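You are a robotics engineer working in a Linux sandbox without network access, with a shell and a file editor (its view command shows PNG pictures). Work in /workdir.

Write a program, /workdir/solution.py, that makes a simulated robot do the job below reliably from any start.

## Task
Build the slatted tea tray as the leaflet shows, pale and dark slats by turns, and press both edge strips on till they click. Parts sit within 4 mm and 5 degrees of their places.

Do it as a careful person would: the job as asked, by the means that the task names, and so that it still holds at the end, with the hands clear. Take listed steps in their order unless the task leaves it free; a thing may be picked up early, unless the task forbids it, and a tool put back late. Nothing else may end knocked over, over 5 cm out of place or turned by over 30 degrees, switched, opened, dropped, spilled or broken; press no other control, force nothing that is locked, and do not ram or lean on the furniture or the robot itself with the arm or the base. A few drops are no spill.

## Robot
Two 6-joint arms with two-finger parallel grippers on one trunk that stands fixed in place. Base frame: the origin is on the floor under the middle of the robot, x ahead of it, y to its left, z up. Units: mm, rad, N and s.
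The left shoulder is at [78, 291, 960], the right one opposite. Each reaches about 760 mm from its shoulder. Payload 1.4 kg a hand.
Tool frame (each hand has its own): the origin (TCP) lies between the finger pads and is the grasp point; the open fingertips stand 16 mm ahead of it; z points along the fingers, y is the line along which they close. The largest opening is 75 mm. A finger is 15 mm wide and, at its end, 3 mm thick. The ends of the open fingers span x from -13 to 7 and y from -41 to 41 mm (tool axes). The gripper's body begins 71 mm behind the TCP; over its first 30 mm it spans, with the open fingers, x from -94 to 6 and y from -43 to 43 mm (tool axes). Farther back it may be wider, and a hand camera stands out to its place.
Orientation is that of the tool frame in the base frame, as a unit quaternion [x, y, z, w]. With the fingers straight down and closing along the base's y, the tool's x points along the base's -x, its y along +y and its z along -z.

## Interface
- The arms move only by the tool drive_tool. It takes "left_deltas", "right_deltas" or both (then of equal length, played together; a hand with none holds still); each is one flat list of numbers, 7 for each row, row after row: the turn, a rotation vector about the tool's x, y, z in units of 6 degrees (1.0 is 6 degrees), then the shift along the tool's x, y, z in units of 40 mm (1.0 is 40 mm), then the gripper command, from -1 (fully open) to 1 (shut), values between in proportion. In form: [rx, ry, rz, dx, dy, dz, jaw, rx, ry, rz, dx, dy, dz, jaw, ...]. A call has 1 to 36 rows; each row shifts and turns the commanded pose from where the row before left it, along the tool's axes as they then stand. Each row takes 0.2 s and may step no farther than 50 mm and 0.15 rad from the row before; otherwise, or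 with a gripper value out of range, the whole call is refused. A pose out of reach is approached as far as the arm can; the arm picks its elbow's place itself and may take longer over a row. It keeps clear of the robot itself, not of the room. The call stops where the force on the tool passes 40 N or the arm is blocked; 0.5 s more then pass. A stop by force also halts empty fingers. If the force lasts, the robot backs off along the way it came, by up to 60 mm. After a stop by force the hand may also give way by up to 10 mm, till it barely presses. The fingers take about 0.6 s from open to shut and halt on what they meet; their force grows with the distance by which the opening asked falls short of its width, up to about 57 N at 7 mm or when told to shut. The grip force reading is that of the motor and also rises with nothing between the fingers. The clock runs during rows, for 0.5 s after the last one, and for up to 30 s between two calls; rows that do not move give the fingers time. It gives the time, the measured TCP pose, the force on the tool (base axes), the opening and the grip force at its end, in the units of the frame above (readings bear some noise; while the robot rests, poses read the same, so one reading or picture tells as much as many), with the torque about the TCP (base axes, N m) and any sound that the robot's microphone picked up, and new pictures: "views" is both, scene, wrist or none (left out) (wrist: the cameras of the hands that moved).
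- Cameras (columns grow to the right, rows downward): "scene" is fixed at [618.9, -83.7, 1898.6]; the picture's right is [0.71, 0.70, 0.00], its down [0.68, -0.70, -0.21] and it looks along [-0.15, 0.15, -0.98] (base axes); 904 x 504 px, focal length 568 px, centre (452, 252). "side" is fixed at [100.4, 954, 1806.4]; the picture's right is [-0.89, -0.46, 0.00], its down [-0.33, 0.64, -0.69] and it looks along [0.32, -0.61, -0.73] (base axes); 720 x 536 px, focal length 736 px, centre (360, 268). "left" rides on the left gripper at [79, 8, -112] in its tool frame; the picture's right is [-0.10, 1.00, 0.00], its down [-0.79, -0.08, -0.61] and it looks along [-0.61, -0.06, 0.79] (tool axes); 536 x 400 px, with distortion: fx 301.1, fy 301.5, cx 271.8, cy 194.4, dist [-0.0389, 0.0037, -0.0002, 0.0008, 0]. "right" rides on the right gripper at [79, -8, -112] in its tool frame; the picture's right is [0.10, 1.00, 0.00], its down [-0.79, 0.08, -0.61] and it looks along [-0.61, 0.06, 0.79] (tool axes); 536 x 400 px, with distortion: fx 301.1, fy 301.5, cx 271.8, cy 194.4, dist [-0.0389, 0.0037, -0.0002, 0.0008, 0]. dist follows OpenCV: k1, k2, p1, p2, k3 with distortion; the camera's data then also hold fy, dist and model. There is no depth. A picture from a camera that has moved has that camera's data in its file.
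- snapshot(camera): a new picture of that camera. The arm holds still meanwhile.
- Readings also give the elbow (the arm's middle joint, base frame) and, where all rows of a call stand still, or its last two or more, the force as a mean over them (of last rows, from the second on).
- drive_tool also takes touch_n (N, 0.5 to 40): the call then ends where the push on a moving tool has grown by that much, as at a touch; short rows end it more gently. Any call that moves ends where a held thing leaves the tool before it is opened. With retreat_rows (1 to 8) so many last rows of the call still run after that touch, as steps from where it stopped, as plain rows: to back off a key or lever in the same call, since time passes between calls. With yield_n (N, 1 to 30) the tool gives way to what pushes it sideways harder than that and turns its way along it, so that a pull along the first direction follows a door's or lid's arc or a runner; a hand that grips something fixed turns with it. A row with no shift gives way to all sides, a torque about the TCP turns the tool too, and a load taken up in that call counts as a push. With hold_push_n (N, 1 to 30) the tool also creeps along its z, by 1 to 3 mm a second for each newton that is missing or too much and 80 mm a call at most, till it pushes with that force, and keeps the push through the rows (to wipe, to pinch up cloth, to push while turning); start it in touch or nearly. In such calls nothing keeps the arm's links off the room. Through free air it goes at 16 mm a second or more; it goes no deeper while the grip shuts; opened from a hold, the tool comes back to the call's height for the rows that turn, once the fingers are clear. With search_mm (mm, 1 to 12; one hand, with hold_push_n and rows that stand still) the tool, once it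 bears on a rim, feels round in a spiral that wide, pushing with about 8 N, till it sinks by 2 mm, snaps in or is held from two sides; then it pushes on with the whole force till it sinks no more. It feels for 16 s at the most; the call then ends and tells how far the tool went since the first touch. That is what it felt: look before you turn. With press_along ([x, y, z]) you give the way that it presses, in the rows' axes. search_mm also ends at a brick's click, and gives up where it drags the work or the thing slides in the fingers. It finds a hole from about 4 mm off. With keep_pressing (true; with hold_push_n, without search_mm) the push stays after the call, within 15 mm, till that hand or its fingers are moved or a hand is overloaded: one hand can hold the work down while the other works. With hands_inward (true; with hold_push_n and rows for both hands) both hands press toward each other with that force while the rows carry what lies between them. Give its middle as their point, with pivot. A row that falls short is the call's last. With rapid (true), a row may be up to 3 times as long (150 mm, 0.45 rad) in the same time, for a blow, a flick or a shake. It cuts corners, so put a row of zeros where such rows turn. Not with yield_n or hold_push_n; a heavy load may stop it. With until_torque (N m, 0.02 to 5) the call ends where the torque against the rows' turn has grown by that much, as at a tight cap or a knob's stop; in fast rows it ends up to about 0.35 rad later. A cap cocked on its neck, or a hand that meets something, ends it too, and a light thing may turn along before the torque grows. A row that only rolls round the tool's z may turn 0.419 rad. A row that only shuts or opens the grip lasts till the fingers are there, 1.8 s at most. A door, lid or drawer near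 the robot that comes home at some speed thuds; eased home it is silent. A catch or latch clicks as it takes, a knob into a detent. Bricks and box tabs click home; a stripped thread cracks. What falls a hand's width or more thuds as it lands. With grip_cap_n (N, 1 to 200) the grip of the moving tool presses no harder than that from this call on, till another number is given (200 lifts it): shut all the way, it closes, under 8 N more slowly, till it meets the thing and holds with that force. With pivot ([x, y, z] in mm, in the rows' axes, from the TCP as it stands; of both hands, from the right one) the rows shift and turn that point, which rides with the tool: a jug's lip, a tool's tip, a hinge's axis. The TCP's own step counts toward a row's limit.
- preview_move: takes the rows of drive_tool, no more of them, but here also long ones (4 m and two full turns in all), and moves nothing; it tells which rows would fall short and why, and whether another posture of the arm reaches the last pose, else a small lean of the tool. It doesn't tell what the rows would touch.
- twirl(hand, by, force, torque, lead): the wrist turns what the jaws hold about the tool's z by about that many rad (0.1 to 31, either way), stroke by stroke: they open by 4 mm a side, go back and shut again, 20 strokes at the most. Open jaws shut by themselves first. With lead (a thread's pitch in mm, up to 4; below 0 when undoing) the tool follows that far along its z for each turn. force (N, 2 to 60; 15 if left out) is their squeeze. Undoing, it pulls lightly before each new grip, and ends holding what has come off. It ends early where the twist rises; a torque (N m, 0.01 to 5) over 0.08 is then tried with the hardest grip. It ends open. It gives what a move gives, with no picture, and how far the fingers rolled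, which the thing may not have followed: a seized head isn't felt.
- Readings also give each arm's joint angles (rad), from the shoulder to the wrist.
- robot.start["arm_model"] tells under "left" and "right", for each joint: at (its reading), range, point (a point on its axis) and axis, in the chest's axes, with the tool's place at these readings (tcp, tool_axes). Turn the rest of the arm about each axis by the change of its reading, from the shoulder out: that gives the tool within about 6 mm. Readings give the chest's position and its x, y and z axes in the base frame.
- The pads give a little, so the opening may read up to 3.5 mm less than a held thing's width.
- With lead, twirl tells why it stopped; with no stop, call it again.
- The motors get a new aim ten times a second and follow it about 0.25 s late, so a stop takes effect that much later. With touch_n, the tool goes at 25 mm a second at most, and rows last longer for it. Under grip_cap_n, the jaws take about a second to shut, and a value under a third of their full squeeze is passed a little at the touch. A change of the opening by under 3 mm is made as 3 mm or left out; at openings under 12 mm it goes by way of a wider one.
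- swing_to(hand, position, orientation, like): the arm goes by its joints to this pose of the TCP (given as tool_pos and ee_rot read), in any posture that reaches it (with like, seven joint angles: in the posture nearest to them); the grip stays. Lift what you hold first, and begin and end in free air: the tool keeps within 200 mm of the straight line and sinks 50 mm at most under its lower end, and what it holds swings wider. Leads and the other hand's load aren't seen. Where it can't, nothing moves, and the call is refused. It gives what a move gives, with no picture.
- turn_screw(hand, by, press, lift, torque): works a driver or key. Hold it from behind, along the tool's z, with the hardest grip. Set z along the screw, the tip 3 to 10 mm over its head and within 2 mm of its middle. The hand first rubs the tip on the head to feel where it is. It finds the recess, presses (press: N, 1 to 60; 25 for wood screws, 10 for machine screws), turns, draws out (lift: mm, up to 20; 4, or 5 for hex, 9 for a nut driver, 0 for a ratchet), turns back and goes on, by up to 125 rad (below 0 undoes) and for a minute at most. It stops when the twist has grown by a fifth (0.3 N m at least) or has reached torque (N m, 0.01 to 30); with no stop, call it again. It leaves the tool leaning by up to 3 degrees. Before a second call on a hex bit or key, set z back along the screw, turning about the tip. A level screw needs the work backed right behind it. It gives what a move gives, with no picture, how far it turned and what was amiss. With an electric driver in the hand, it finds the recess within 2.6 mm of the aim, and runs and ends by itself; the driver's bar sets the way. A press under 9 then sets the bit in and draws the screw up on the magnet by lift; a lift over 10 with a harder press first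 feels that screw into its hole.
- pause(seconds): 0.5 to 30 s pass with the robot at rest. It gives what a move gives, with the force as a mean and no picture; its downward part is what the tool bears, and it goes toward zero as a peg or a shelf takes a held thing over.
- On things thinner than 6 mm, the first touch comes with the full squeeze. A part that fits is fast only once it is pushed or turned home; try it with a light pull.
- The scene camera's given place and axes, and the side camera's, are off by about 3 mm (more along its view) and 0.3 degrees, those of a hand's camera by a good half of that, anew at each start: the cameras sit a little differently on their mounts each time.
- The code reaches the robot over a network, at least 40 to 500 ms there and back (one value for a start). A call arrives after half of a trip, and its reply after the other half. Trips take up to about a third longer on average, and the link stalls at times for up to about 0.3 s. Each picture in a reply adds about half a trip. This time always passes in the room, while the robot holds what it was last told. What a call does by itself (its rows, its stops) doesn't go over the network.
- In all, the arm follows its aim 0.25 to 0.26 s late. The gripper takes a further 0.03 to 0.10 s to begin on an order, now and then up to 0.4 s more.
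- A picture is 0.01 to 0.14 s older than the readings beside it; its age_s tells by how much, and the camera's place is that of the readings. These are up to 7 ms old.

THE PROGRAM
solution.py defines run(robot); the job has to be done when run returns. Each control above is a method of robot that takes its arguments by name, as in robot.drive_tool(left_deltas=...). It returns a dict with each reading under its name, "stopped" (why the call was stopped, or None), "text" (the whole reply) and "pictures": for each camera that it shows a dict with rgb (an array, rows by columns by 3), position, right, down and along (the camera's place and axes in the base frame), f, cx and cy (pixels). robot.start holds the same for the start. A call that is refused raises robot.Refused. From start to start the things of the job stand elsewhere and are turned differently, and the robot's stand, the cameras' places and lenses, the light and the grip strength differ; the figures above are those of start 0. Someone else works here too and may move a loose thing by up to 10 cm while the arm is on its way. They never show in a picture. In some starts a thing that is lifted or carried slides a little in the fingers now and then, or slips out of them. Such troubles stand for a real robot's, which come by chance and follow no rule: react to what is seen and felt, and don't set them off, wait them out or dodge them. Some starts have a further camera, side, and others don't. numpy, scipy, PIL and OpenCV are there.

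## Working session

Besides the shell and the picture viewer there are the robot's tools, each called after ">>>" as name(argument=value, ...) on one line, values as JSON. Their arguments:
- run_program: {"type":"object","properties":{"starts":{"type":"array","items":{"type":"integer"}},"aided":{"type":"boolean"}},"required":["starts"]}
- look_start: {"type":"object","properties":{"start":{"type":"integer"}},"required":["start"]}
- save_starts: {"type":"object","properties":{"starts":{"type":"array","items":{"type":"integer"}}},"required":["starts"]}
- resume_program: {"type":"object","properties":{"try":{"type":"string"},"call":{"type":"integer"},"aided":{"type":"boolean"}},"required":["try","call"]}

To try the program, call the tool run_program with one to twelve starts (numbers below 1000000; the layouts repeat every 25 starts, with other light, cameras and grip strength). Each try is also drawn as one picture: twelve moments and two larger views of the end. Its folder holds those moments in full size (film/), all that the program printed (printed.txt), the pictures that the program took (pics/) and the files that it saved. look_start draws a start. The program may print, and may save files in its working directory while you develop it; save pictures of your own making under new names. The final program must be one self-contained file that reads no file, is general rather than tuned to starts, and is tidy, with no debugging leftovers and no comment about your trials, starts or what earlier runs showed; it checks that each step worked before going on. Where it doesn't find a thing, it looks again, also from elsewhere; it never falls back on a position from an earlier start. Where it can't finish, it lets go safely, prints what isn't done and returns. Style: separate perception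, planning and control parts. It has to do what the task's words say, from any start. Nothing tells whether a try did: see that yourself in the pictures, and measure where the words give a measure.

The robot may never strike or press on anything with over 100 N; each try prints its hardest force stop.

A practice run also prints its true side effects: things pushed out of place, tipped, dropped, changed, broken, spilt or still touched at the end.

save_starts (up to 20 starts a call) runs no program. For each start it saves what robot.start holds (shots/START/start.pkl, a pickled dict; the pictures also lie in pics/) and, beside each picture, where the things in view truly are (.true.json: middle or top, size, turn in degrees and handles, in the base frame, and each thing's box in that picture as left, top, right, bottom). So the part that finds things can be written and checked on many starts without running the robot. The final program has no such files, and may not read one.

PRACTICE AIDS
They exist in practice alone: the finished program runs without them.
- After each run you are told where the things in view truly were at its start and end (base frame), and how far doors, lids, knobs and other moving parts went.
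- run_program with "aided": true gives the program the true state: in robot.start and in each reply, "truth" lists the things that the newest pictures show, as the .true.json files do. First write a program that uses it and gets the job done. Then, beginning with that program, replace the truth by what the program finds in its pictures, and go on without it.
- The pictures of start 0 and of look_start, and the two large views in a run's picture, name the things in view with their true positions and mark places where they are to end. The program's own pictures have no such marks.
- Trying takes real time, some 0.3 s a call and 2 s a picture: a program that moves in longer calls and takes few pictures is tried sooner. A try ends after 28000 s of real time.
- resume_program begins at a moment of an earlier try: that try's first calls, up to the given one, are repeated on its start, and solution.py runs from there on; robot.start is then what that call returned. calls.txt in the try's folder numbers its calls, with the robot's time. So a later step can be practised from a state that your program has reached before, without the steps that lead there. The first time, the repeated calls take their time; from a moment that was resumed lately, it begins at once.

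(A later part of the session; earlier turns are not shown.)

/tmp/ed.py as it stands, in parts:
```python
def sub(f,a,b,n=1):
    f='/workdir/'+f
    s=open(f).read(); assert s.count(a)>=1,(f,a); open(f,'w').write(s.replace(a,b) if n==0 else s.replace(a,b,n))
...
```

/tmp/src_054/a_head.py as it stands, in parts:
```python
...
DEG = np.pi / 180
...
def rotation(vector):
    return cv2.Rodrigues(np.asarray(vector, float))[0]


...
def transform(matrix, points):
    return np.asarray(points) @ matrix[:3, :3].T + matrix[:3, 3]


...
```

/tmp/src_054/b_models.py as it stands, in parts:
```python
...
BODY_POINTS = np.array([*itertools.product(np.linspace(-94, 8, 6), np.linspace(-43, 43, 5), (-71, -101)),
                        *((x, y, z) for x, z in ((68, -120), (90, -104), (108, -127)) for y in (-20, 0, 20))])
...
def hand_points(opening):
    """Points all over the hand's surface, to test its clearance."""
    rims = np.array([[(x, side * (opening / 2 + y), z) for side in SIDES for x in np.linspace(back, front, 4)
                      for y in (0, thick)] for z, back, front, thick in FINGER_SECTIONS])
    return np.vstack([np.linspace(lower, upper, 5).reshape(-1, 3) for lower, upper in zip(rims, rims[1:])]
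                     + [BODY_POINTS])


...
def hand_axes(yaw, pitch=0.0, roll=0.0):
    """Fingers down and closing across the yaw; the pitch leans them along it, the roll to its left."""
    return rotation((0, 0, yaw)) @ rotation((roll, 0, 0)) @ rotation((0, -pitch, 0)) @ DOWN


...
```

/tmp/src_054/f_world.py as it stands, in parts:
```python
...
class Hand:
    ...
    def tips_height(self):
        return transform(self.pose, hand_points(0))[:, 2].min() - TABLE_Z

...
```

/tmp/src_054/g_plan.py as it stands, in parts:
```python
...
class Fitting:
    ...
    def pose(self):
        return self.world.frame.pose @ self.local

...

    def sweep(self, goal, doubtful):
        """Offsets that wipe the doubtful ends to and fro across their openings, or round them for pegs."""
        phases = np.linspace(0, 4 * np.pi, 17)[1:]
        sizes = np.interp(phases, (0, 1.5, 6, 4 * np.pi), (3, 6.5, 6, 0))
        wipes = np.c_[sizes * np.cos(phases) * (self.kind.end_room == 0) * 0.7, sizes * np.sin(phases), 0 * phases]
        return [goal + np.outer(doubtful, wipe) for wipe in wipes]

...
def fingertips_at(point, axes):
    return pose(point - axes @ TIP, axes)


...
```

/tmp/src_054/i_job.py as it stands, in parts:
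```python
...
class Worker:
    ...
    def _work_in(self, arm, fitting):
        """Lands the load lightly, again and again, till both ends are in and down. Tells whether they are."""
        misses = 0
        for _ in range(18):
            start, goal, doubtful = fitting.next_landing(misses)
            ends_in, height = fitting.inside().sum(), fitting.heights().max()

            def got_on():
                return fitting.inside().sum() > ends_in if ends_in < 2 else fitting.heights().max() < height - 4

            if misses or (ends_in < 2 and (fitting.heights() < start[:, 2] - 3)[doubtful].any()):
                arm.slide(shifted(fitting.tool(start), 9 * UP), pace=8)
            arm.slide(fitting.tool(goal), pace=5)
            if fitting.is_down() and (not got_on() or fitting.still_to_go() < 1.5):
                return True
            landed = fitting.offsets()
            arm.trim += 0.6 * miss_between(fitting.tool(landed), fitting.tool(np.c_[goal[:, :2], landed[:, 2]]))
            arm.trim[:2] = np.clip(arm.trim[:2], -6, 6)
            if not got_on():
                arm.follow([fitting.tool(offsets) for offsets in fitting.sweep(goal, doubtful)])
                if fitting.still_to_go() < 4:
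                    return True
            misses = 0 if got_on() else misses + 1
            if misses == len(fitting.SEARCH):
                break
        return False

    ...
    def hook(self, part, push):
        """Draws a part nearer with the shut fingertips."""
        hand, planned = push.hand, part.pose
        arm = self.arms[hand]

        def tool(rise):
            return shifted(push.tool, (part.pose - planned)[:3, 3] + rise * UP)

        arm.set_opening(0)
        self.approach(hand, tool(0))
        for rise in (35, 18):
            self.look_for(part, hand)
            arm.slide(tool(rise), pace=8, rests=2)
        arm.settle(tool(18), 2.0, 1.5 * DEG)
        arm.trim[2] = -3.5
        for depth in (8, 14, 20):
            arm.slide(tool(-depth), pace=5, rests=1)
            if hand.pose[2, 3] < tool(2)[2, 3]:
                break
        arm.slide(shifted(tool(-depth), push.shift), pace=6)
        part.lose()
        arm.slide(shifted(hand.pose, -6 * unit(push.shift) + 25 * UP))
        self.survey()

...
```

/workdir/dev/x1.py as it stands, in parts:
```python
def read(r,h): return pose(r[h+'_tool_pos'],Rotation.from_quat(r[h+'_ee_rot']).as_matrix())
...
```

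```bash
cd /workdir; sed -n 116,236p runs/054_start155/trace.txt | grep -v follow | sed 's/  */ /g; s/\[ /[/g; s/ o11\.[0-9]//; s/F \[[^]]*\]//' | cut -c1-190 | awk 'NR<=42 || NR>84'
```

```text
 218.6 #120 . l [468.9 130.2 844.1] e [0.7 1.3 -2.6] [0.2 0.2 0.4]  o10.9 [-1.3 -0.3 48. -1.4 2.6 55.6]
 218.6 #123 tool left [0. 0.3 0. ]
 218.6 #123 LOOK 25 ok l[-0.3 0.9 1.4][-0.1 0.1 0.1] r[1.7 0.1 2.5][0.1 -0.2 -0.2] grip[-0.5 0.4 0.5][-0.3 0.6 0.3] off[0.3 2.3 48.8 0.3 5.9 52.7] M76 fr95 be76
 221.7 #124 . l [467.5 129.6 829.4] e [0.9 2.2 -2.2] [0.4 0.2 0.6]  o10.9 [0.4 -1. 34.4 0.3 1. 40.7]
 222.5 #125 . l [466.8 128.4 826.2] e [0.2 2.1 -2.7] [0.5 0.2 0.3]  o10.9 [1.7 -0.3 30.6 1.6 -1. 38.2]
 223.5 #126 . l [466.7 128.1 826.3] e [-0.2 2.2 -2.6] [0.5 0.3 0.2]  o10.9 [2. -0.3 30.3 1.9 -1.2 38.7]
 223.5 #129 LOOK 26 ok l[-0.1 -0.1 -0.1][-0. 0. 0.] r[-0.1 0.2 -0. ][0. -0. 0.] grip[0. -0.1 -0. ][0.4 -0. 0. ] off[2.4 1.3 30.2 2.3 0.2 38.5] M90 fr95 be90
 223.5 #129 _work_in 
 226.4 #130 . l [470.1 127.1 814.5] e [2.5 1.4 4.6] [0.2 -0.6 0.2]  o10.9 [3.3 2.9 17.8 3.2 2.3 27.7]
 227.6 #131 . l [469.9 127.3 811. ] e [3.1 -4. 5.3] [-1.2 -0.6 -0.2]  o10.9 [2.9 2.8 15.1 2.8 2.1 23.3]
 231.4 #132 . l [468.9 127.4 810.1] e [4.2 -5.5 4.5] [-1.4 -0.7 -0.1]  o10.9 [3. 2. 13.6 2.8 1.1 23. ]
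 232.6 #133 . l [465.2 127.5 815.4] e [0.9 -5.2 -5.4] [-0.5 0.1 -0.5]  o10.9 [3.7 -0.6 14.3 3. -4.3 33. ]
 234.2 #134 . l [466.4 128.7 809.9] e [0.7 -6.1 5.4] [-2. -0.4 -0.7]  o10.9 [1.7 -0.3 13.3 1.5 -1.9 22.8]
 238.0 #135 . l [468.4 128.1 810.2] e [2.8 -6.8 5.9] [-1.9 -0.4 -0.3]  o10.9 [2.2 1.2 13.9 2.1 0.7 23. ]
 239.4 #136 . l [466.1 127.8 818.6] e [0.9 -6.6 -1.8] [-0.9 -0.3 -0.5]  o10.9 [3.5 -0.2 16.5 2.7 -2.6 37.3]
 241.0 #137 . l [467.8 128.5 810.2] e [0.8 -8.2 7.1] [-2.2 -0.4 -0.7]  o10.9 [1.7 -0. 14.7 1.6 0.7 22.1]
 244.8 #138 . l [468.6 128.4 809. ] e [2.7 -8.2 6.4] [-2.3 -0.8 -0.5]  o10.9 [1.9 1.5 13.1 1.7 1. 21.3]
 246.3 #139 . l [465.9 128. 818.1] e [1.4 -8.9 -2.5] [-1.3 -0.2 -0.6]  o10.9 [3.5 0.5 14.9 2.6 -3.8 37.9]
 247.9 #140 . l [466.6 128. 810.4] e [0.6 -10.7 8.8] [-2.6 -0.6 -0.9]  o10.9 [2.2 0.4 15.3 2.1 -2. 21.9]
 251.7 #141 . l [467.3 127.9 808.9] e [2.2 -9. 7.6] [-2.5 -0.5 -0.6]  o10.9 [2.2 0.9 14. 2.2 -1.2 20.2]
 252.9 #142 . l [467. 126.5 805.8] e [2.1 -7.3 10. ] [-1.7 -0.4 -0.6]  o10.9 [4. 0.8 8.4 3.7 -1.9 19.6]
 256.7 #143 . l [468.5 127.2 802.8] e [2.5 -8.4 7. ] [-2.4 -0.8 -0.8]  o10.9 [3.6 1.3 3.7 3.2 1. 18.3]
 258.3 #144 . l [465.5 127.9 814.3] e [-0.9 -8. -5.8] [-2.1 0.2 -0.9]  o10.9 [2.7 -2. 16.1 2.4 -2.3 29. ]
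 260.3 #145 . l [468.2 127.9 803.3] e [1.8 -8.6 9.3] [-1.9 -0.6 -0.6]  o10.9 [2.7 0.2 5.5 2.4 1.5 17.5]
 264.2 #146 . l [469.3 127.6 802.4] e [3.7 -7.7 8.6] [-2.1 -1. -0.7]  o10.9 [3.1 2.6 4.2 2.8 1.4 17. ]
 265.8 #147 . l [466.5 128.5 812.5] e [-0.5 -7.3 -6.3] [-1.7 0.1 -0.9]  o10.9 [2. -0.4 15.3 1.8 -1.8 26.2]
 267.8 #148 . l [468.3 128.1 802.9] e [1.5 -7.7 10.2] [-1.8 -0.6 -0.8]  o10.9 [2.5 1.3 5.3 2.2 0.3 17. ]
 271.6 #149 . l [469.1 127.8 802.2] e [2.4 -7.1 9.6] [-2. -0.8 -0.9]  o10.9 [2.8 2.7 4.1 2.5 0.8 16.7]
 273.2 #150 . l [465.5 128.3 812.2] e [0.6 -7.7 -6.3] [-1.9 -0. -1.2]  o10.9 [2.2 -1. 14.3 2. -3.2 26.5]
 275.2 #151 . l [466.2 128.3 802.8] e [1.7 -7.4 10.4] [-2.1 -0.7 -0.8]  o10.9 [2.3 -1.3 4.6 2. -1.1 17.5]
 279.1 #152 . l [466.5 128.6 802.8] e [1.8 -7.2 10.6] [-2. -0.9 -0.5]  o10.9 [2. -1.2 4.8 1.8 -0.4 17.3]
 280.7 #153 . l [465.8 128.7 813.8] e [-2.4 -6.5 -5.3] [-1.7 0.1 -0.5]  o10.9 [1.8 -2.1 16.6 1.6 -1.5 27.5]
 282.7 #154 . l [468.5 127.9 802.5] e [0.5 -7.4 9.5] [-1.8 -0.4 -0.5]  o10.9 [2.6 0.8 4.9 2.4 1.3 16.6]
 286.5 #155 . l [469. 128.2 802.3] e [-0. -7.3 9.5] [-1.9 -0.7 -0.3]  o10.9 [2.4 0.8 4.7 2.1 2.3 16.3]
 288.1 #156 . l [465.4 128.2 813.1] e [1. -7.3 -5. ] [-2.1 -0.1 -0.4]  o10.9 [2.4 -2.6 14.8 2.2 -1.8 27.8]
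 290.1 #157 . l [466.1 128.3 802.8] e [1.8 -7.6 10.8] [-2.2 -0.7 -0.4]  o10.9 [2.4 -1.9 4.3 2.1 -0.6 17.7]
 293.9 #158 . l [466.6 128.5 802.2] e [2.8 -7.7 10.5] [-2.1 -1.1 -0.1]  o10.9 [2.1 -1.6 4. 1.8 0.3 16.9]
 296.1 #159 . l [461.3 134.1 840.7] e [-4. 1.9 -6.7] [0.3 0.8 -0.1]  o10.9 [-3.7 -6.4 44.2 -3.8 -6.6 53.7]
 296.1 #162 LOOK 27 ok l[-0.6 0.3 0.8][-0. -0.1 0.1] r[0.1 0.5 0.4][0. -0. -0.1] grip[0.1 0.1 0.3][-0.5 -1.9 -0. ] off[-2.8 -4.4 38.6 -3.5 -4.5 58.1] M84 fr94 be84
 298.9 #163 . l [468.7 132.8 836.7] e [-0.7 3.1 1.8] [-0.5 -0.1 0.1]  o10.9 [-2.3 0.7 37.4 -2.8 2.3 53. ]
 300.1 #164 . l [466.7 129.1 826.8] e [-1.9 2.6 0.8] [-0.4 0. 0.3]  o10.9 [0.9 -1.2 30.3 0.7 -0.1 40.3]
 300.9 #165 . l [467. 128.8 825.4] e [-2.1 3.1 0.1] [-0.4 0.1 0.1]  o10.9 [1.1 0. 29.4 1. -0.7 38.2]
 382.0 #214 . l [464.7 127.3 816.4] e [-2.7 -6.8 -4.4] [-1.2 -0.3 -0.7]  o10.9 [3.9 -0.5 14.5 3.2 -4.9 34.4]
 383.6 #215 . l [466.7 128.4 811.8] e [-2.8 -9. 8.4] [-3.1 -0.3 -0.9]  o10.9 [2. -0.2 14.9 1.8 -1.1 24.7]
 387.4 #216 . l [467.5 128.2 811.4] e [-1.6 -8.8 8.4] [-3.1 -0.2 -0.7]  o10.9 [2.2 0.6 14.8 2. -0.4 24.2]
 388.8 #217 . l [464.5 127.6 816.2] e [-2.3 -8.8 -4.5] [-1.3 0.1 -0.7]  o10.9 [3.7 -0.4 14.1 2.9 -5.6 34.5]
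 390.4 #218 . l [466.6 128.9 810.8] e [-2.4 -10.3 8.8] [-3.7 -0.2 -0.9]  o10.9 [1.4 0.1 14. 1.2 -1.6 23.5]
 394.2 #219 . l [466.3 127. 811. ] e [-1.6 -10. 9.4] [-3.4 -0.1 -0.4]  o10.9 [3.3 -0.5 14.9 3.1 -1.8 23. ]
 395.6 #220 . l [465.5 134.2 817.1] e [-3.2 -1.9 -3.7] [-0.7 -0.1 0.1]  o10.9 [-3.2 -3. 16.3 -3.7 -0.9 33.9]
 397.3 #221 . l [467.7 135.6 806.2] e [-3.2 -3.7 4.1] [-1.6 -0.2 -0.3]  o10.9 [-5.9 -2. 14.6 -5.9 2.6 13.8]
 398.7 #222 . l [466.9 134.4 793.3] e [-2.1 1.2 2.8] [-0.2 -0.4 0.6]  o10.9 [-4.7 -1.8 0.8 -4.7 1. 1.7]
 399.9 #223 . l [466.3 133.3 791.4] e [-3.1 2.9 8.5] [0.3 -0.6 0.8]  o10.9 [-3.7 -2.1 0.3 -3.7 0.1 -1.5]
 399.9 #226 LOOK 32 ok l[-0.4 0.5 -0.4][-0.2 0.2 -0. ] r[-0.1 0.2 -0.1][-0. 0. 0.] grip[0. -0. -0.1][0. 0.1 -0. ] off[-2.9 -0.4 1.1 -3. 1.9 -1.9] M70 fr93 be70
 402.0 #227 . l [466.6 132.7 792.1] e [-3.2 2.6 4.6] [0.3 -0.6 0.8]  o10.9 [-3.1 -2.1 1.5 -3.1 0.6 -1.7]
 403.4 #228 . l [466.7 131.3 792.1] e [-2.7 2.4 4.4] [-0.1 -0.3 0.8]  o19.9 
 405.0 #229 . l [463.4 133.3 836.2] e [-5.1 1.6 -4.8] [0.4 0.3 -0.1]  o19.9 
 405.0 #232 LOOK 33 ok l[0.5 -0.1 0.6][-0.1 -0.1 -0. ] r[0. 0.1 0. ][0. -0. 0.] seat[-0.1 0.9 0.9 -0.1 -0.5 0.5] M89 fr92
```

```bash
cd /workdir; cat > dev/stat_hook.py <<'E'
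import glob,re,sys
import numpy as np
for d in sorted(glob.glob('/workdir/runs/05[234]*')):
    try: L=[re.sub(r' +',' ',l).replace('[ ','[') for l in open(d+'/trace.txt').read().split('\n')]
    except: continue
    for i,l in enumerate(L):
        m=re.search(r' hook ([a-z ]+)\((\S+) (\S+) .*push (\w+) \[([^\]]*)\] \[([^\]]*)\]',l)
        if not m: continue
        z=float(m[5].split()[2]); lean=float(m[6].split()[2]); out=[]
        for x in L[i+1:i+16]:
            if 'survey' in x or 'MISHAP' in x:
                if 'MISHAP' in x: out.append('MISHAP')
                break
            k=re.search(r' \. \w \[([^\]]*)\] e \[([^\]]*)\]',x)
            if k:
                h=float(k[1].split()[2])-z; lag=float(k[2].split()[2])
                if h<13 and lag>3: out.append('%.1f/%.0f'%(h,lag))
        if len(out)>2: print(d[-12:],m[2],'lean %.0f'%lean,*out)
E
python3 dev/stat_hook.py
```

```text
053_start151 760.9 lean -55 4.3/16 3.3/21 1.8/25 2.0/26
053_start155 766.7 lean -61 7.2/19 6.4/24 5.5/30 6.9/32
053_start155 663.6 lean -28 2.6/14 -2.1/16 -3.2/16
053_start157 723.9 lean -46 2.9/14 1.5/19 1.8/19
053_start166 714.7 lean -37 2.1/14 0.4/18 -0.2/17
053_start167 785.6 lean -43 5.1/17 5.0/23 2.5/26 1.2/25
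053_start170 774.8 lean -61 6.6/17 6.2/24 5.5/29 7.0/30
053_start171 764.6 lean 58 4.1/16 3.2/21 3.0/26 2.7/27
053_start172 799.0 lean -61 8.3/20 7.9/25 7.4/30 8.0/31
053_start172 754.3 lean -52 2.6/14 1.5/19 2.4/20
054_start151 760.8 lean -58 5.1/16 4.7/22 4.3/28 3.9/28
054_start155 765.8 lean -58 3.9/15 2.8/21 MISHAP
054_start155 766.5 lean -61 5.1/17 3.6/22 3.3/28 6.5/32
054_start170 775.3 lean -61 6.4/18 5.9/24 5.7/30 6.1/29
```

```bash
cd /workdir; cat > dev/stat_w.py <<'E'
import glob,re,sys,collections
for pre in sys.argv[1:]:
    S=collections.defaultdict(list)
    for d in sorted(glob.glob('/workdir/runs/%s*'%pre)):
        try: L=open(d+'/trace.txt').read().split('\n')
        except: continue
        cur=None
        for l in L:
            m=re.search(r'carry_out ([a-z ]+)\(.* pl(\w+)',l)
            if m:
                cur=None
                if m[2]!='None': cur=[0,0,d.split('start')[1]]; S[m[1].split()[-1]].append(cur)
            if cur and ' follow' in l: cur[0]+=1
            if cur and '_work_in' in l: cur[1]+=1
    for k,v in S.items():
        print(pre,k,len(v),'mean w %.2f'%(sum(x[0] for x in v)/len(v)),'retries',sum(x[1]>1 for x in v),'worst',[(x[0],x[1],x[2]) for x in sorted(v)[::-1][:5]])
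E
python3 dev/stat_w.py 044 051 052 053 054
```

```text
044 pan 13 mean w 0.38 retries 1 worst [(3, 2, '142'), (1, 1, '136'), (1, 1, '133'), (0, 1, '148'), (0, 1, '145')]
044 bearer 26 mean w 1.77 retries 2 worst [(19, 3, '142'), (10, 4, '148'), (3, 1, '133'), (2, 1, '148'), (2, 1, '148')]
044 slat 79 mean w 0.81 retries 3 worst [(6, 4, '145'), (4, 2, '134'), (3, 2, '139'), (3, 1, '125'), (2, 1, '139')]
044 strip 24 mean w 3.42 retries 3 worst [(33, 4, '142'), (25, 4, '137'), (7, 2, '132'), (5, 1, '145'), (4, 1, '133')]
051 pan 5 mean w 0.00 retries 0 worst [(0, 1, '9'), (0, 1, '21'), (0, 1, '2'), (0, 1, '14'), (0, 0, '14')]
051 bearer 8 mean w 0.75 retries 0 worst [(2, 1, '9'), (2, 1, '9'), (1, 1, '2'), (1, 1, '14'), (0, 1, '21')]
051 slat 28 mean w 1.04 retries 2 worst [(4, 2, '2'), (2, 2, '14'), (2, 1, '9'), (2, 1, '9'), (2, 1, '9')]
051 strip 17 mean w 1.29 retries 1 worst [(6, 1, '14'), (5, 1, '9'), (3, 2, '21'), (2, 1, '2'), (2, 1, '14')]
052 pan 12 mean w 0.50 retries 1 worst [(2, 1, '162'), (2, 1, '156'), (1, 2, '150'), (1, 1, '160'), (0, 1, '165')]
052 bearer 24 mean w 1.88 retries 2 worst [(17, 3, '155'), (8, 2, '161'), (4, 1, '161'), (4, 1, '150'), (4, 1, '150')]
052 slat 85 mean w 0.93 retries 6 worst [(8, 3, '163'), (4, 2, '165'), (4, 1, '153'), (3, 2, '165'), (3, 1, '155')]
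052 strip 27 mean w 3.15 retries 4 worst [(27, 4, '157'), (26, 4, '151'), (13, 3, '151'), (7, 2, '157'), (2, 1, '161')]
053 pan 14 mean w 0.36 retries 0 worst [(2, 1, '168'), (2, 1, '161'), (1, 1, '166'), (0, 1, '173'), (0, 1, '172')]
053 bearer 24 mean w 0.79 retries 1 worst [(6, 1, '161'), (2, 2, '155'), (2, 1, '167'), (2, 1, '151'), (1, 1, '171')]
053 slat 90 mean w 0.67 retries 5 worst [(5, 2, '157'), (4, 3, '151'), (4, 2, '171'), (3, 2, '172'), (2, 2, '157')]
053 strip 21 mean w 5.48 retries 5 worst [(58, 4, '151'), (19, 2, '151'), (16, 2, '157'), (4, 1, '157'), (3, 1, '167')]
054 pan 6 mean w 0.17 retries 0 worst [(1, 1, '168'), (0, 1, '175'), (0, 1, '174'), (0, 1, '170'), (0, 1, '155')]
054 bearer 13 mean w 2.46 retries 1 worst [(22, 3, '155'), (6, 1, '155'), (1, 1, '174'), (1, 1, '170'), (1, 1, '168')]
054 slat 42 mean w 0.48 retries 1 worst [(2, 1, '175'), (2, 1, '168'), (2, 1, '155'), (1, 2, '174'), (1, 1, '175')]
054 strip 13 mean w 0.54 retries 3 worst [(3, 2, '155'), (1, 2, '168'), (1, 1, '174'), (1, 1, '168'), (1, 1, '151')]
```

```bash
cd /workdir; python3 dev/summ.py 052_start155 | grep bearer; n=$(python3 dev/summ.py 052_start155 | grep bearer | grep w17 | sed 's/^L\([0-9]*\).*/\1/'); sed -n $((n+16)),$((n+75))p runs/052_start155/trace.txt | grep -v follow | sed 's/  */ /g; s/\[ /[/g; s/ o1[01]\.[0-9]//; s/F \[[^]]*\]//' | cut -c1-190; git -C /workdir log 2>/dev/null | head -3
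```

```text
L101 bearer(536 376|2) left off0 p10 ->(465 127 775|-90) pl0 | 163s c77 in3 w17 lk23-32 
L211 bearer(489 335|-0) left off0 p10 ->(385 128 775|-90) pl1 | 45s c23 in1 w0 lk33-38 
 222.4 #122 . l [468.1 128.7 842.5] e [2.3 1.7 -4.1] [0.3 0.2 0.7]  [-0.7 0.4 46.9 -0.8 4.4 53.5]
 222.4 #125 tool left [0. 0.2 0. ]
 222.4 #125 LOOK 25 ok l[-0.5 0.8 1.3][-0.1 0. 0.1] r[1.7 -0.1 2.7][0.1 -0.2 -0.2] grip[-0.2 0.4 0.4][-0.1 0.5 0.1] off[1.6 2.9 47.4 1.6 7.5 51.1] M83 fr95* be83
 225.2 #126 . l [464.2 127.6 831.2] e [0.9 1.4 -1.9] [0.5 0.7 0.3]  [1.8 -1.2 36.1 1.8 -1.7 42.5]
 226.1 #127 . l [464.3 127.3 826.1] e [0.1 1.1 -2.7] [0.6 0.4 0.2]  [2.3 -0.8 30.3 2.2 -1.4 38. ]
 226.9 #128 . l [464.6 127.5 826.3] e [0.1 2.2 -2.7] [0.6 0.4 0.2]  [2.1 -0.3 30.3 2. -1.3 38.4]
 226.9 #131 LOOK 26 ok l[-0.1 -0. 0.1][0. 0. 0.] r[-0.1 0.3 0. ][0. -0. 0.] grip[0.1 -0.1 0. ][0.4 -0.1 0.1] off[2.9 0.6 29.8 2.8 -0.1 37.9] M90 fr95 be90
 226.9 #131 _work_in 
 229.8 #132 . l [466.7 125.3 812.8] e [0.8 -1.1 2.7] [0.2 -0.5 -0.1]  [4.6 1.6 15.7 4.4 0.7 26. ]
 231.0 #133 . l [464.5 126.3 816.9] e [0.4 -3.5 -3.8] [-0.1 0.3 -0.1]  [4.2 -0.1 16.3 3.7 -2.3 33.9]
 232.4 #134 . l [466. 128.1 810.2] e [0. -4.2 4.1] [-1.4 -0.3 -0.6]  [1.8 1.2 13.3 1.6 -0.3 23.4]
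 236.2 #135 . l [468.1 127. 809.7] e [3.3 -5.3 3.7] [-1.6 -0.6 -0.1]  [3. 2.7 12.1 2.8 2.6 23.5]
 237.5 #136 . l [464.9 126.2 817.4] e [0.9 -6.2 -3.1] [-0.7 -0. -0.6]  [4.6 0.8 15.4 3.8 -2.4 35.9]
 238.9 #137 . l [466.8 127.6 812. ] e [1. -6.9 5.8] [-1.8 -0.4 -0.5]  [2.5 1.2 14.1 2.2 1.4 26.2]
 242.7 #138 . l [466.6 128.1 809. ] e [2.6 -7.3 3.3] [-1.7 -0.7 -0.4]  [1.9 1.7 11.2 1.7 0.6 23.1]
 243.9 #139 . l [464.2 127.2 816.1] e [0.4 -7.3 -4.6] [-1. 0. -0.7]  [3.8 -0.1 13.2 2.9 -3. 35.4]
 245.3 #140 . l [466.4 128.4 811.8] e [0.7 -8.6 5.5] [-2. -0.3 -0.8]  [1.8 0.9 13.1 1.4 0.7 26.7]
 249.2 #141 . l [467.3 128.1 809.1] e [2.9 -9.4 3.3] [-1.9 -0.7 -0.5]  [2. 1.8 10.9 1.7 2. 23.5]
 250.4 #142 . l [463.5 127.6 818. ] e [1.2 -9.1 -2.6] [-1.3 -0.1 -0.8]  [3.5 0.4 14.4 2.5 -4.8 37.9]
 251.8 #143 . l [465.2 128.8 813.3] e [0.9 -10.4 7.2] [-2.5 -0.7 -1. ]  [1.7 1.2 13.4 1.2 -1.8 29.5]
 255.6 #144 . l [465.4 128.4 811.1] e [2. -11.1 5.1] [-1.8 -0.6 -0.7]  [1.7 1. 13. 1.4 -1.2 25.4]
 256.8 #145 . l [464.5 127.8 818.2] e [0.6 -10.9 -2.3] [-1.7 -0.3 -1.3]  [3.5 0.4 13.6 2.4 -2.7 39.2]
 258.2 #146 . l [466.8 129.1 813.4] e [0.8 -12.1 7.3] [-2.6 -0.8 -1.1]  [1.3 0.8 13.3 0.8 1.9 29.8]
 262.1 #147 . l [467.3 129.2 812.2] e [2.5 -12.1 6.5] [-2.4 -1.1 -0.8]  [1.1 1. 12.7 0.7 3. 28. ]
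 263.3 #148 . l [463.4 128.2 819.4] e [1.8 -12.2 -1.2] [-2.3 -0.6 -1.1]  [3.4 0.7 13.3 1.9 -5.1 41.9]
 264.7 #149 . l [464.8 129.3 814.5] e [1.3 -13.7 8.4] [-3.1 -1.1 -1.2]  [1.3 1. 13.1 0.7 -2.2 32.2]
 268.5 #150 . l [464.2 129.4 812.3] e [2. -13.7 6.5] [-2.4 -1.1 -1.4]  [1. 1.5 12.8 0.5 -3.9 28.1]
 270.5 #151 . l [459.1 138. 842.1] e [-3.4 0.4 -5.4] [-0.2 0.8 -0.1]  [-7.8 -8.1 43.8 -8.1 -5.8 56.6]
 270.5 #154 LOOK 27 ok l[-0.4 0.1 0.6][-0.1 -0. 0.1] r[0.1 0.2 0.2][0. -0. -0.] grip[-0. 0.1 0.1][-0.3 0.1 -0. ] off[-7.2 -5.8 43.7 -7.5 -4.2 55.5] M81 fr95 be81
 273.4 #155 . l [464.6 134.8 835.3] e [-2.3 2.4 1. ] [-0.2 0.7 0. ]  [-4.7 -2.1 38.5 -4.9 0.2 48.6]
 274.6 #156 . l [467.9 130.1 830. ] e [0.4 2.2 3.7] [-0.3 -0.1 0. ]  [-0.1 2.4 33.5 -0.2 2.9 43. ]
 275.4 #157 . l [465.8 129. 825. ] e [0.1 2.4 1.9] [-0.2 -0.1 0.1]  [1. 0.2 29.3 0.9 0.5 37.1]
 275.4 #160 LOOK 28 ok l[-0. 0.1 -0.3][-0. 0. -0.] r[-0.1 0. 0. ][0. 0. 0.] grip[-0. -0.1 -0. ][0.2 0.1 0. ] off[0.7 1.6 30. 0.6 2.4 36.4] M89 fr96 be89
 275.4 #160 _work_in 
 278.2 #161 . l [466.2 128.3 819.3] e [0.8 2.4 9.4] [0.3 -0.6 0.3]  [1.5 0.3 24.5 1.4 1.3 30.3]
 282.0 #162 . l [465.9 128.8 816.3] e [0.9 3.6 6.3] [0.7 -0.7 0.2]  [0.9 0.7 22.6 0.9 0.4 26.4]
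 283.4 #163 . l [462.9 128.3 827.1] e [-2. 3.4 -4.1] [0.7 0.5 0. ]  [1.4 -2.3 33.2 1.3 -3.3 37.3]
 285.2 #164 . l [466. 127. 817.3] e [1. 1.7 7.1] [0.3 -0.4 -0. ]  [2.8 1. 22.4 2.7 0.1 28.6]
 289.0 #165 . l [466.7 124.6 813.4] e [2.2 -0.5 3.3] [-0.6 -0.6 -0.2]  [5.5 2.1 16.2 5.3 0.5 26.9]
 290.2 #166 . l [466.7 124.8 812.8] e [1.6 -5.2 6.9] [-1.9 -0.5 -0.5]  [5.2 2.3 16.6 5.1 0.3 25.3]
 294.1 #167 . l [465.4 125.6 812.1] e [2.3 -6.2 6.5] [-2. -0.4 -0.3]  [4.4 0.7 15.7 4.2 -0.7 24.9]
 295.3 #168 . l [462.7 126.8 816.3] e [-1.1 -7.3 -4.4] [-0.7 -0.1 -0.6]  [3.9 -1.6 16.2 3.4 -4.1 32.9]
 296.7 #169 . l [464.9 128. 812.4] e [-0.2 -7.3 6.1] [-2. -0.4 -0.4]  [2. -0.9 16. 1.9 -0.3 25.2]
 300.5 #170 . l [466.2 127.7 812.2] e [2.2 -7.4 6.4] [-2.2 -0.8 -0.5]  [2.4 2. 15.3 2.2 -0.3 25.5]
 301.7 #171 . l [464.6 127.4 817.6] e [0.5 -8. -2.9] [-1.3 -0.4 -0.9]  [3.5 0.9 16. 2.8 -2.7 35.7]
 303.1 #172 . l [466. 128.6 812.8] e [0.1 -9. 6.6] [-2.6 -0.7 -0.8]  [1.6 0.9 14.7 1.4 0.5 27.3]
 307.0 #173 . l [468.4 128.3 811. ] e [3.5 -9.5 5.2] [-2.5 -1.2 -0.8]  [1.9 3.8 13.3 1.7 2.6 25.1]
 308.2 #174 . l [464.3 127.2 819.3] e [1.6 -9.6 -1.2] [-1.8 -0.4 -0.9]  [4. 1.5 16.5 3. -4. 38.7]
 309.6 #175 . l [465.4 129. 811.5] e [0.6 -10.7 5.3] [-2.5 -0.6 -1.1]  [1.3 1.4 13.7 1. -1.5 25.6]
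```

```bash
cd /workdir; cat > /tmp/t_h.py <<'E'
exec(open('/workdir/dev/replay.py').read().split("if __name__")[0])
for lean in (15,25,37,46,52,58,61):
  for spin in (85,-85):
    tool=fingertips_at(np.array([700,0,4.5]),hand_axes(0,lean*DEG)@rotation((0,0,spin*DEG)))
    P=transform(tool,hand_points(0)); k=P[:,2].argmin()
    print(lean,spin,'low %.1f'%P[:,2].min(),hand_points(0)[k],'body %.1f'%transform(tool,BODY_POINTS)[:,2].min())
E
python3 /tmp/t_h.py
```

```text
15 85 low 3.6 [ 7. -3. 16.] body 77.3
15 -85 low 3.6 [ 7.  3. 16.] body 77.3
25 85 low 3.0 [ 7. -3. 16.] body 65.0
25 -85 low 3.0 [ 7.  3. 16.] body 65.0
37 85 low 2.3 [ 7. -3. 16.] body 47.8
37 -85 low 2.3 [ 7.  3. 16.] body 47.8
46 85 low 1.9 [ 7. -3. 16.] body 33.6
46 -85 low 1.9 [ 7.  3. 16.] body 33.6
52 85 low 1.7 [ 7. -3. 16.] body 23.8
52 -85 low 1.7 [ 7.  3. 16.] body 23.8
58 85 low 1.4 [ 7. -3. 16.] body 13.7
58 -85 low 1.4 [ 7.  3. 16.] body 13.7
61 85 low 1.4 [ 7. -3. 16.] body 8.6
61 -85 low 1.4 [ 7.  3. 16.] body 8.6
```

```bash
cd /workdir; cat > /tmp/e5.py <<'E'
import sys; sys.path.insert(0,'/workdir/dev')
from ed import *
sub('src/i_job.py',"            if hand.pose[2, 3] < tool(2)[2, 3]:\n","            if hand.tips_height() < 6.5:\n")
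sub('src/i_job.py',"fitting.sweep(goal, doubtful)])","fitting.sweep(goal, doubtful, misses)])")
sub('src/g_plan.py','''    def sweep(self, goal, doubtful):
        """Offsets that wipe the doubtful ends to and fro across their openings, or round them for pegs."""
''','''    def sweep(self, goal, doubtful, misses):
        """Offsets that wipe the doubtful ends to and fro across their openings, or round them for pegs.

        After every other miss both ends go, as the one that seems in may have sunk beside its opening.
        """
        doubtful = doubtful | (misses % 2 == 1)
''')
E
python3 /tmp/e5.py; python3 dev/build.py; python3 dev/lint.py; dev/b
```

```text
2529 lines
unused ['_', '__len__', 'run']
undefined []
long []
2674 lines
```

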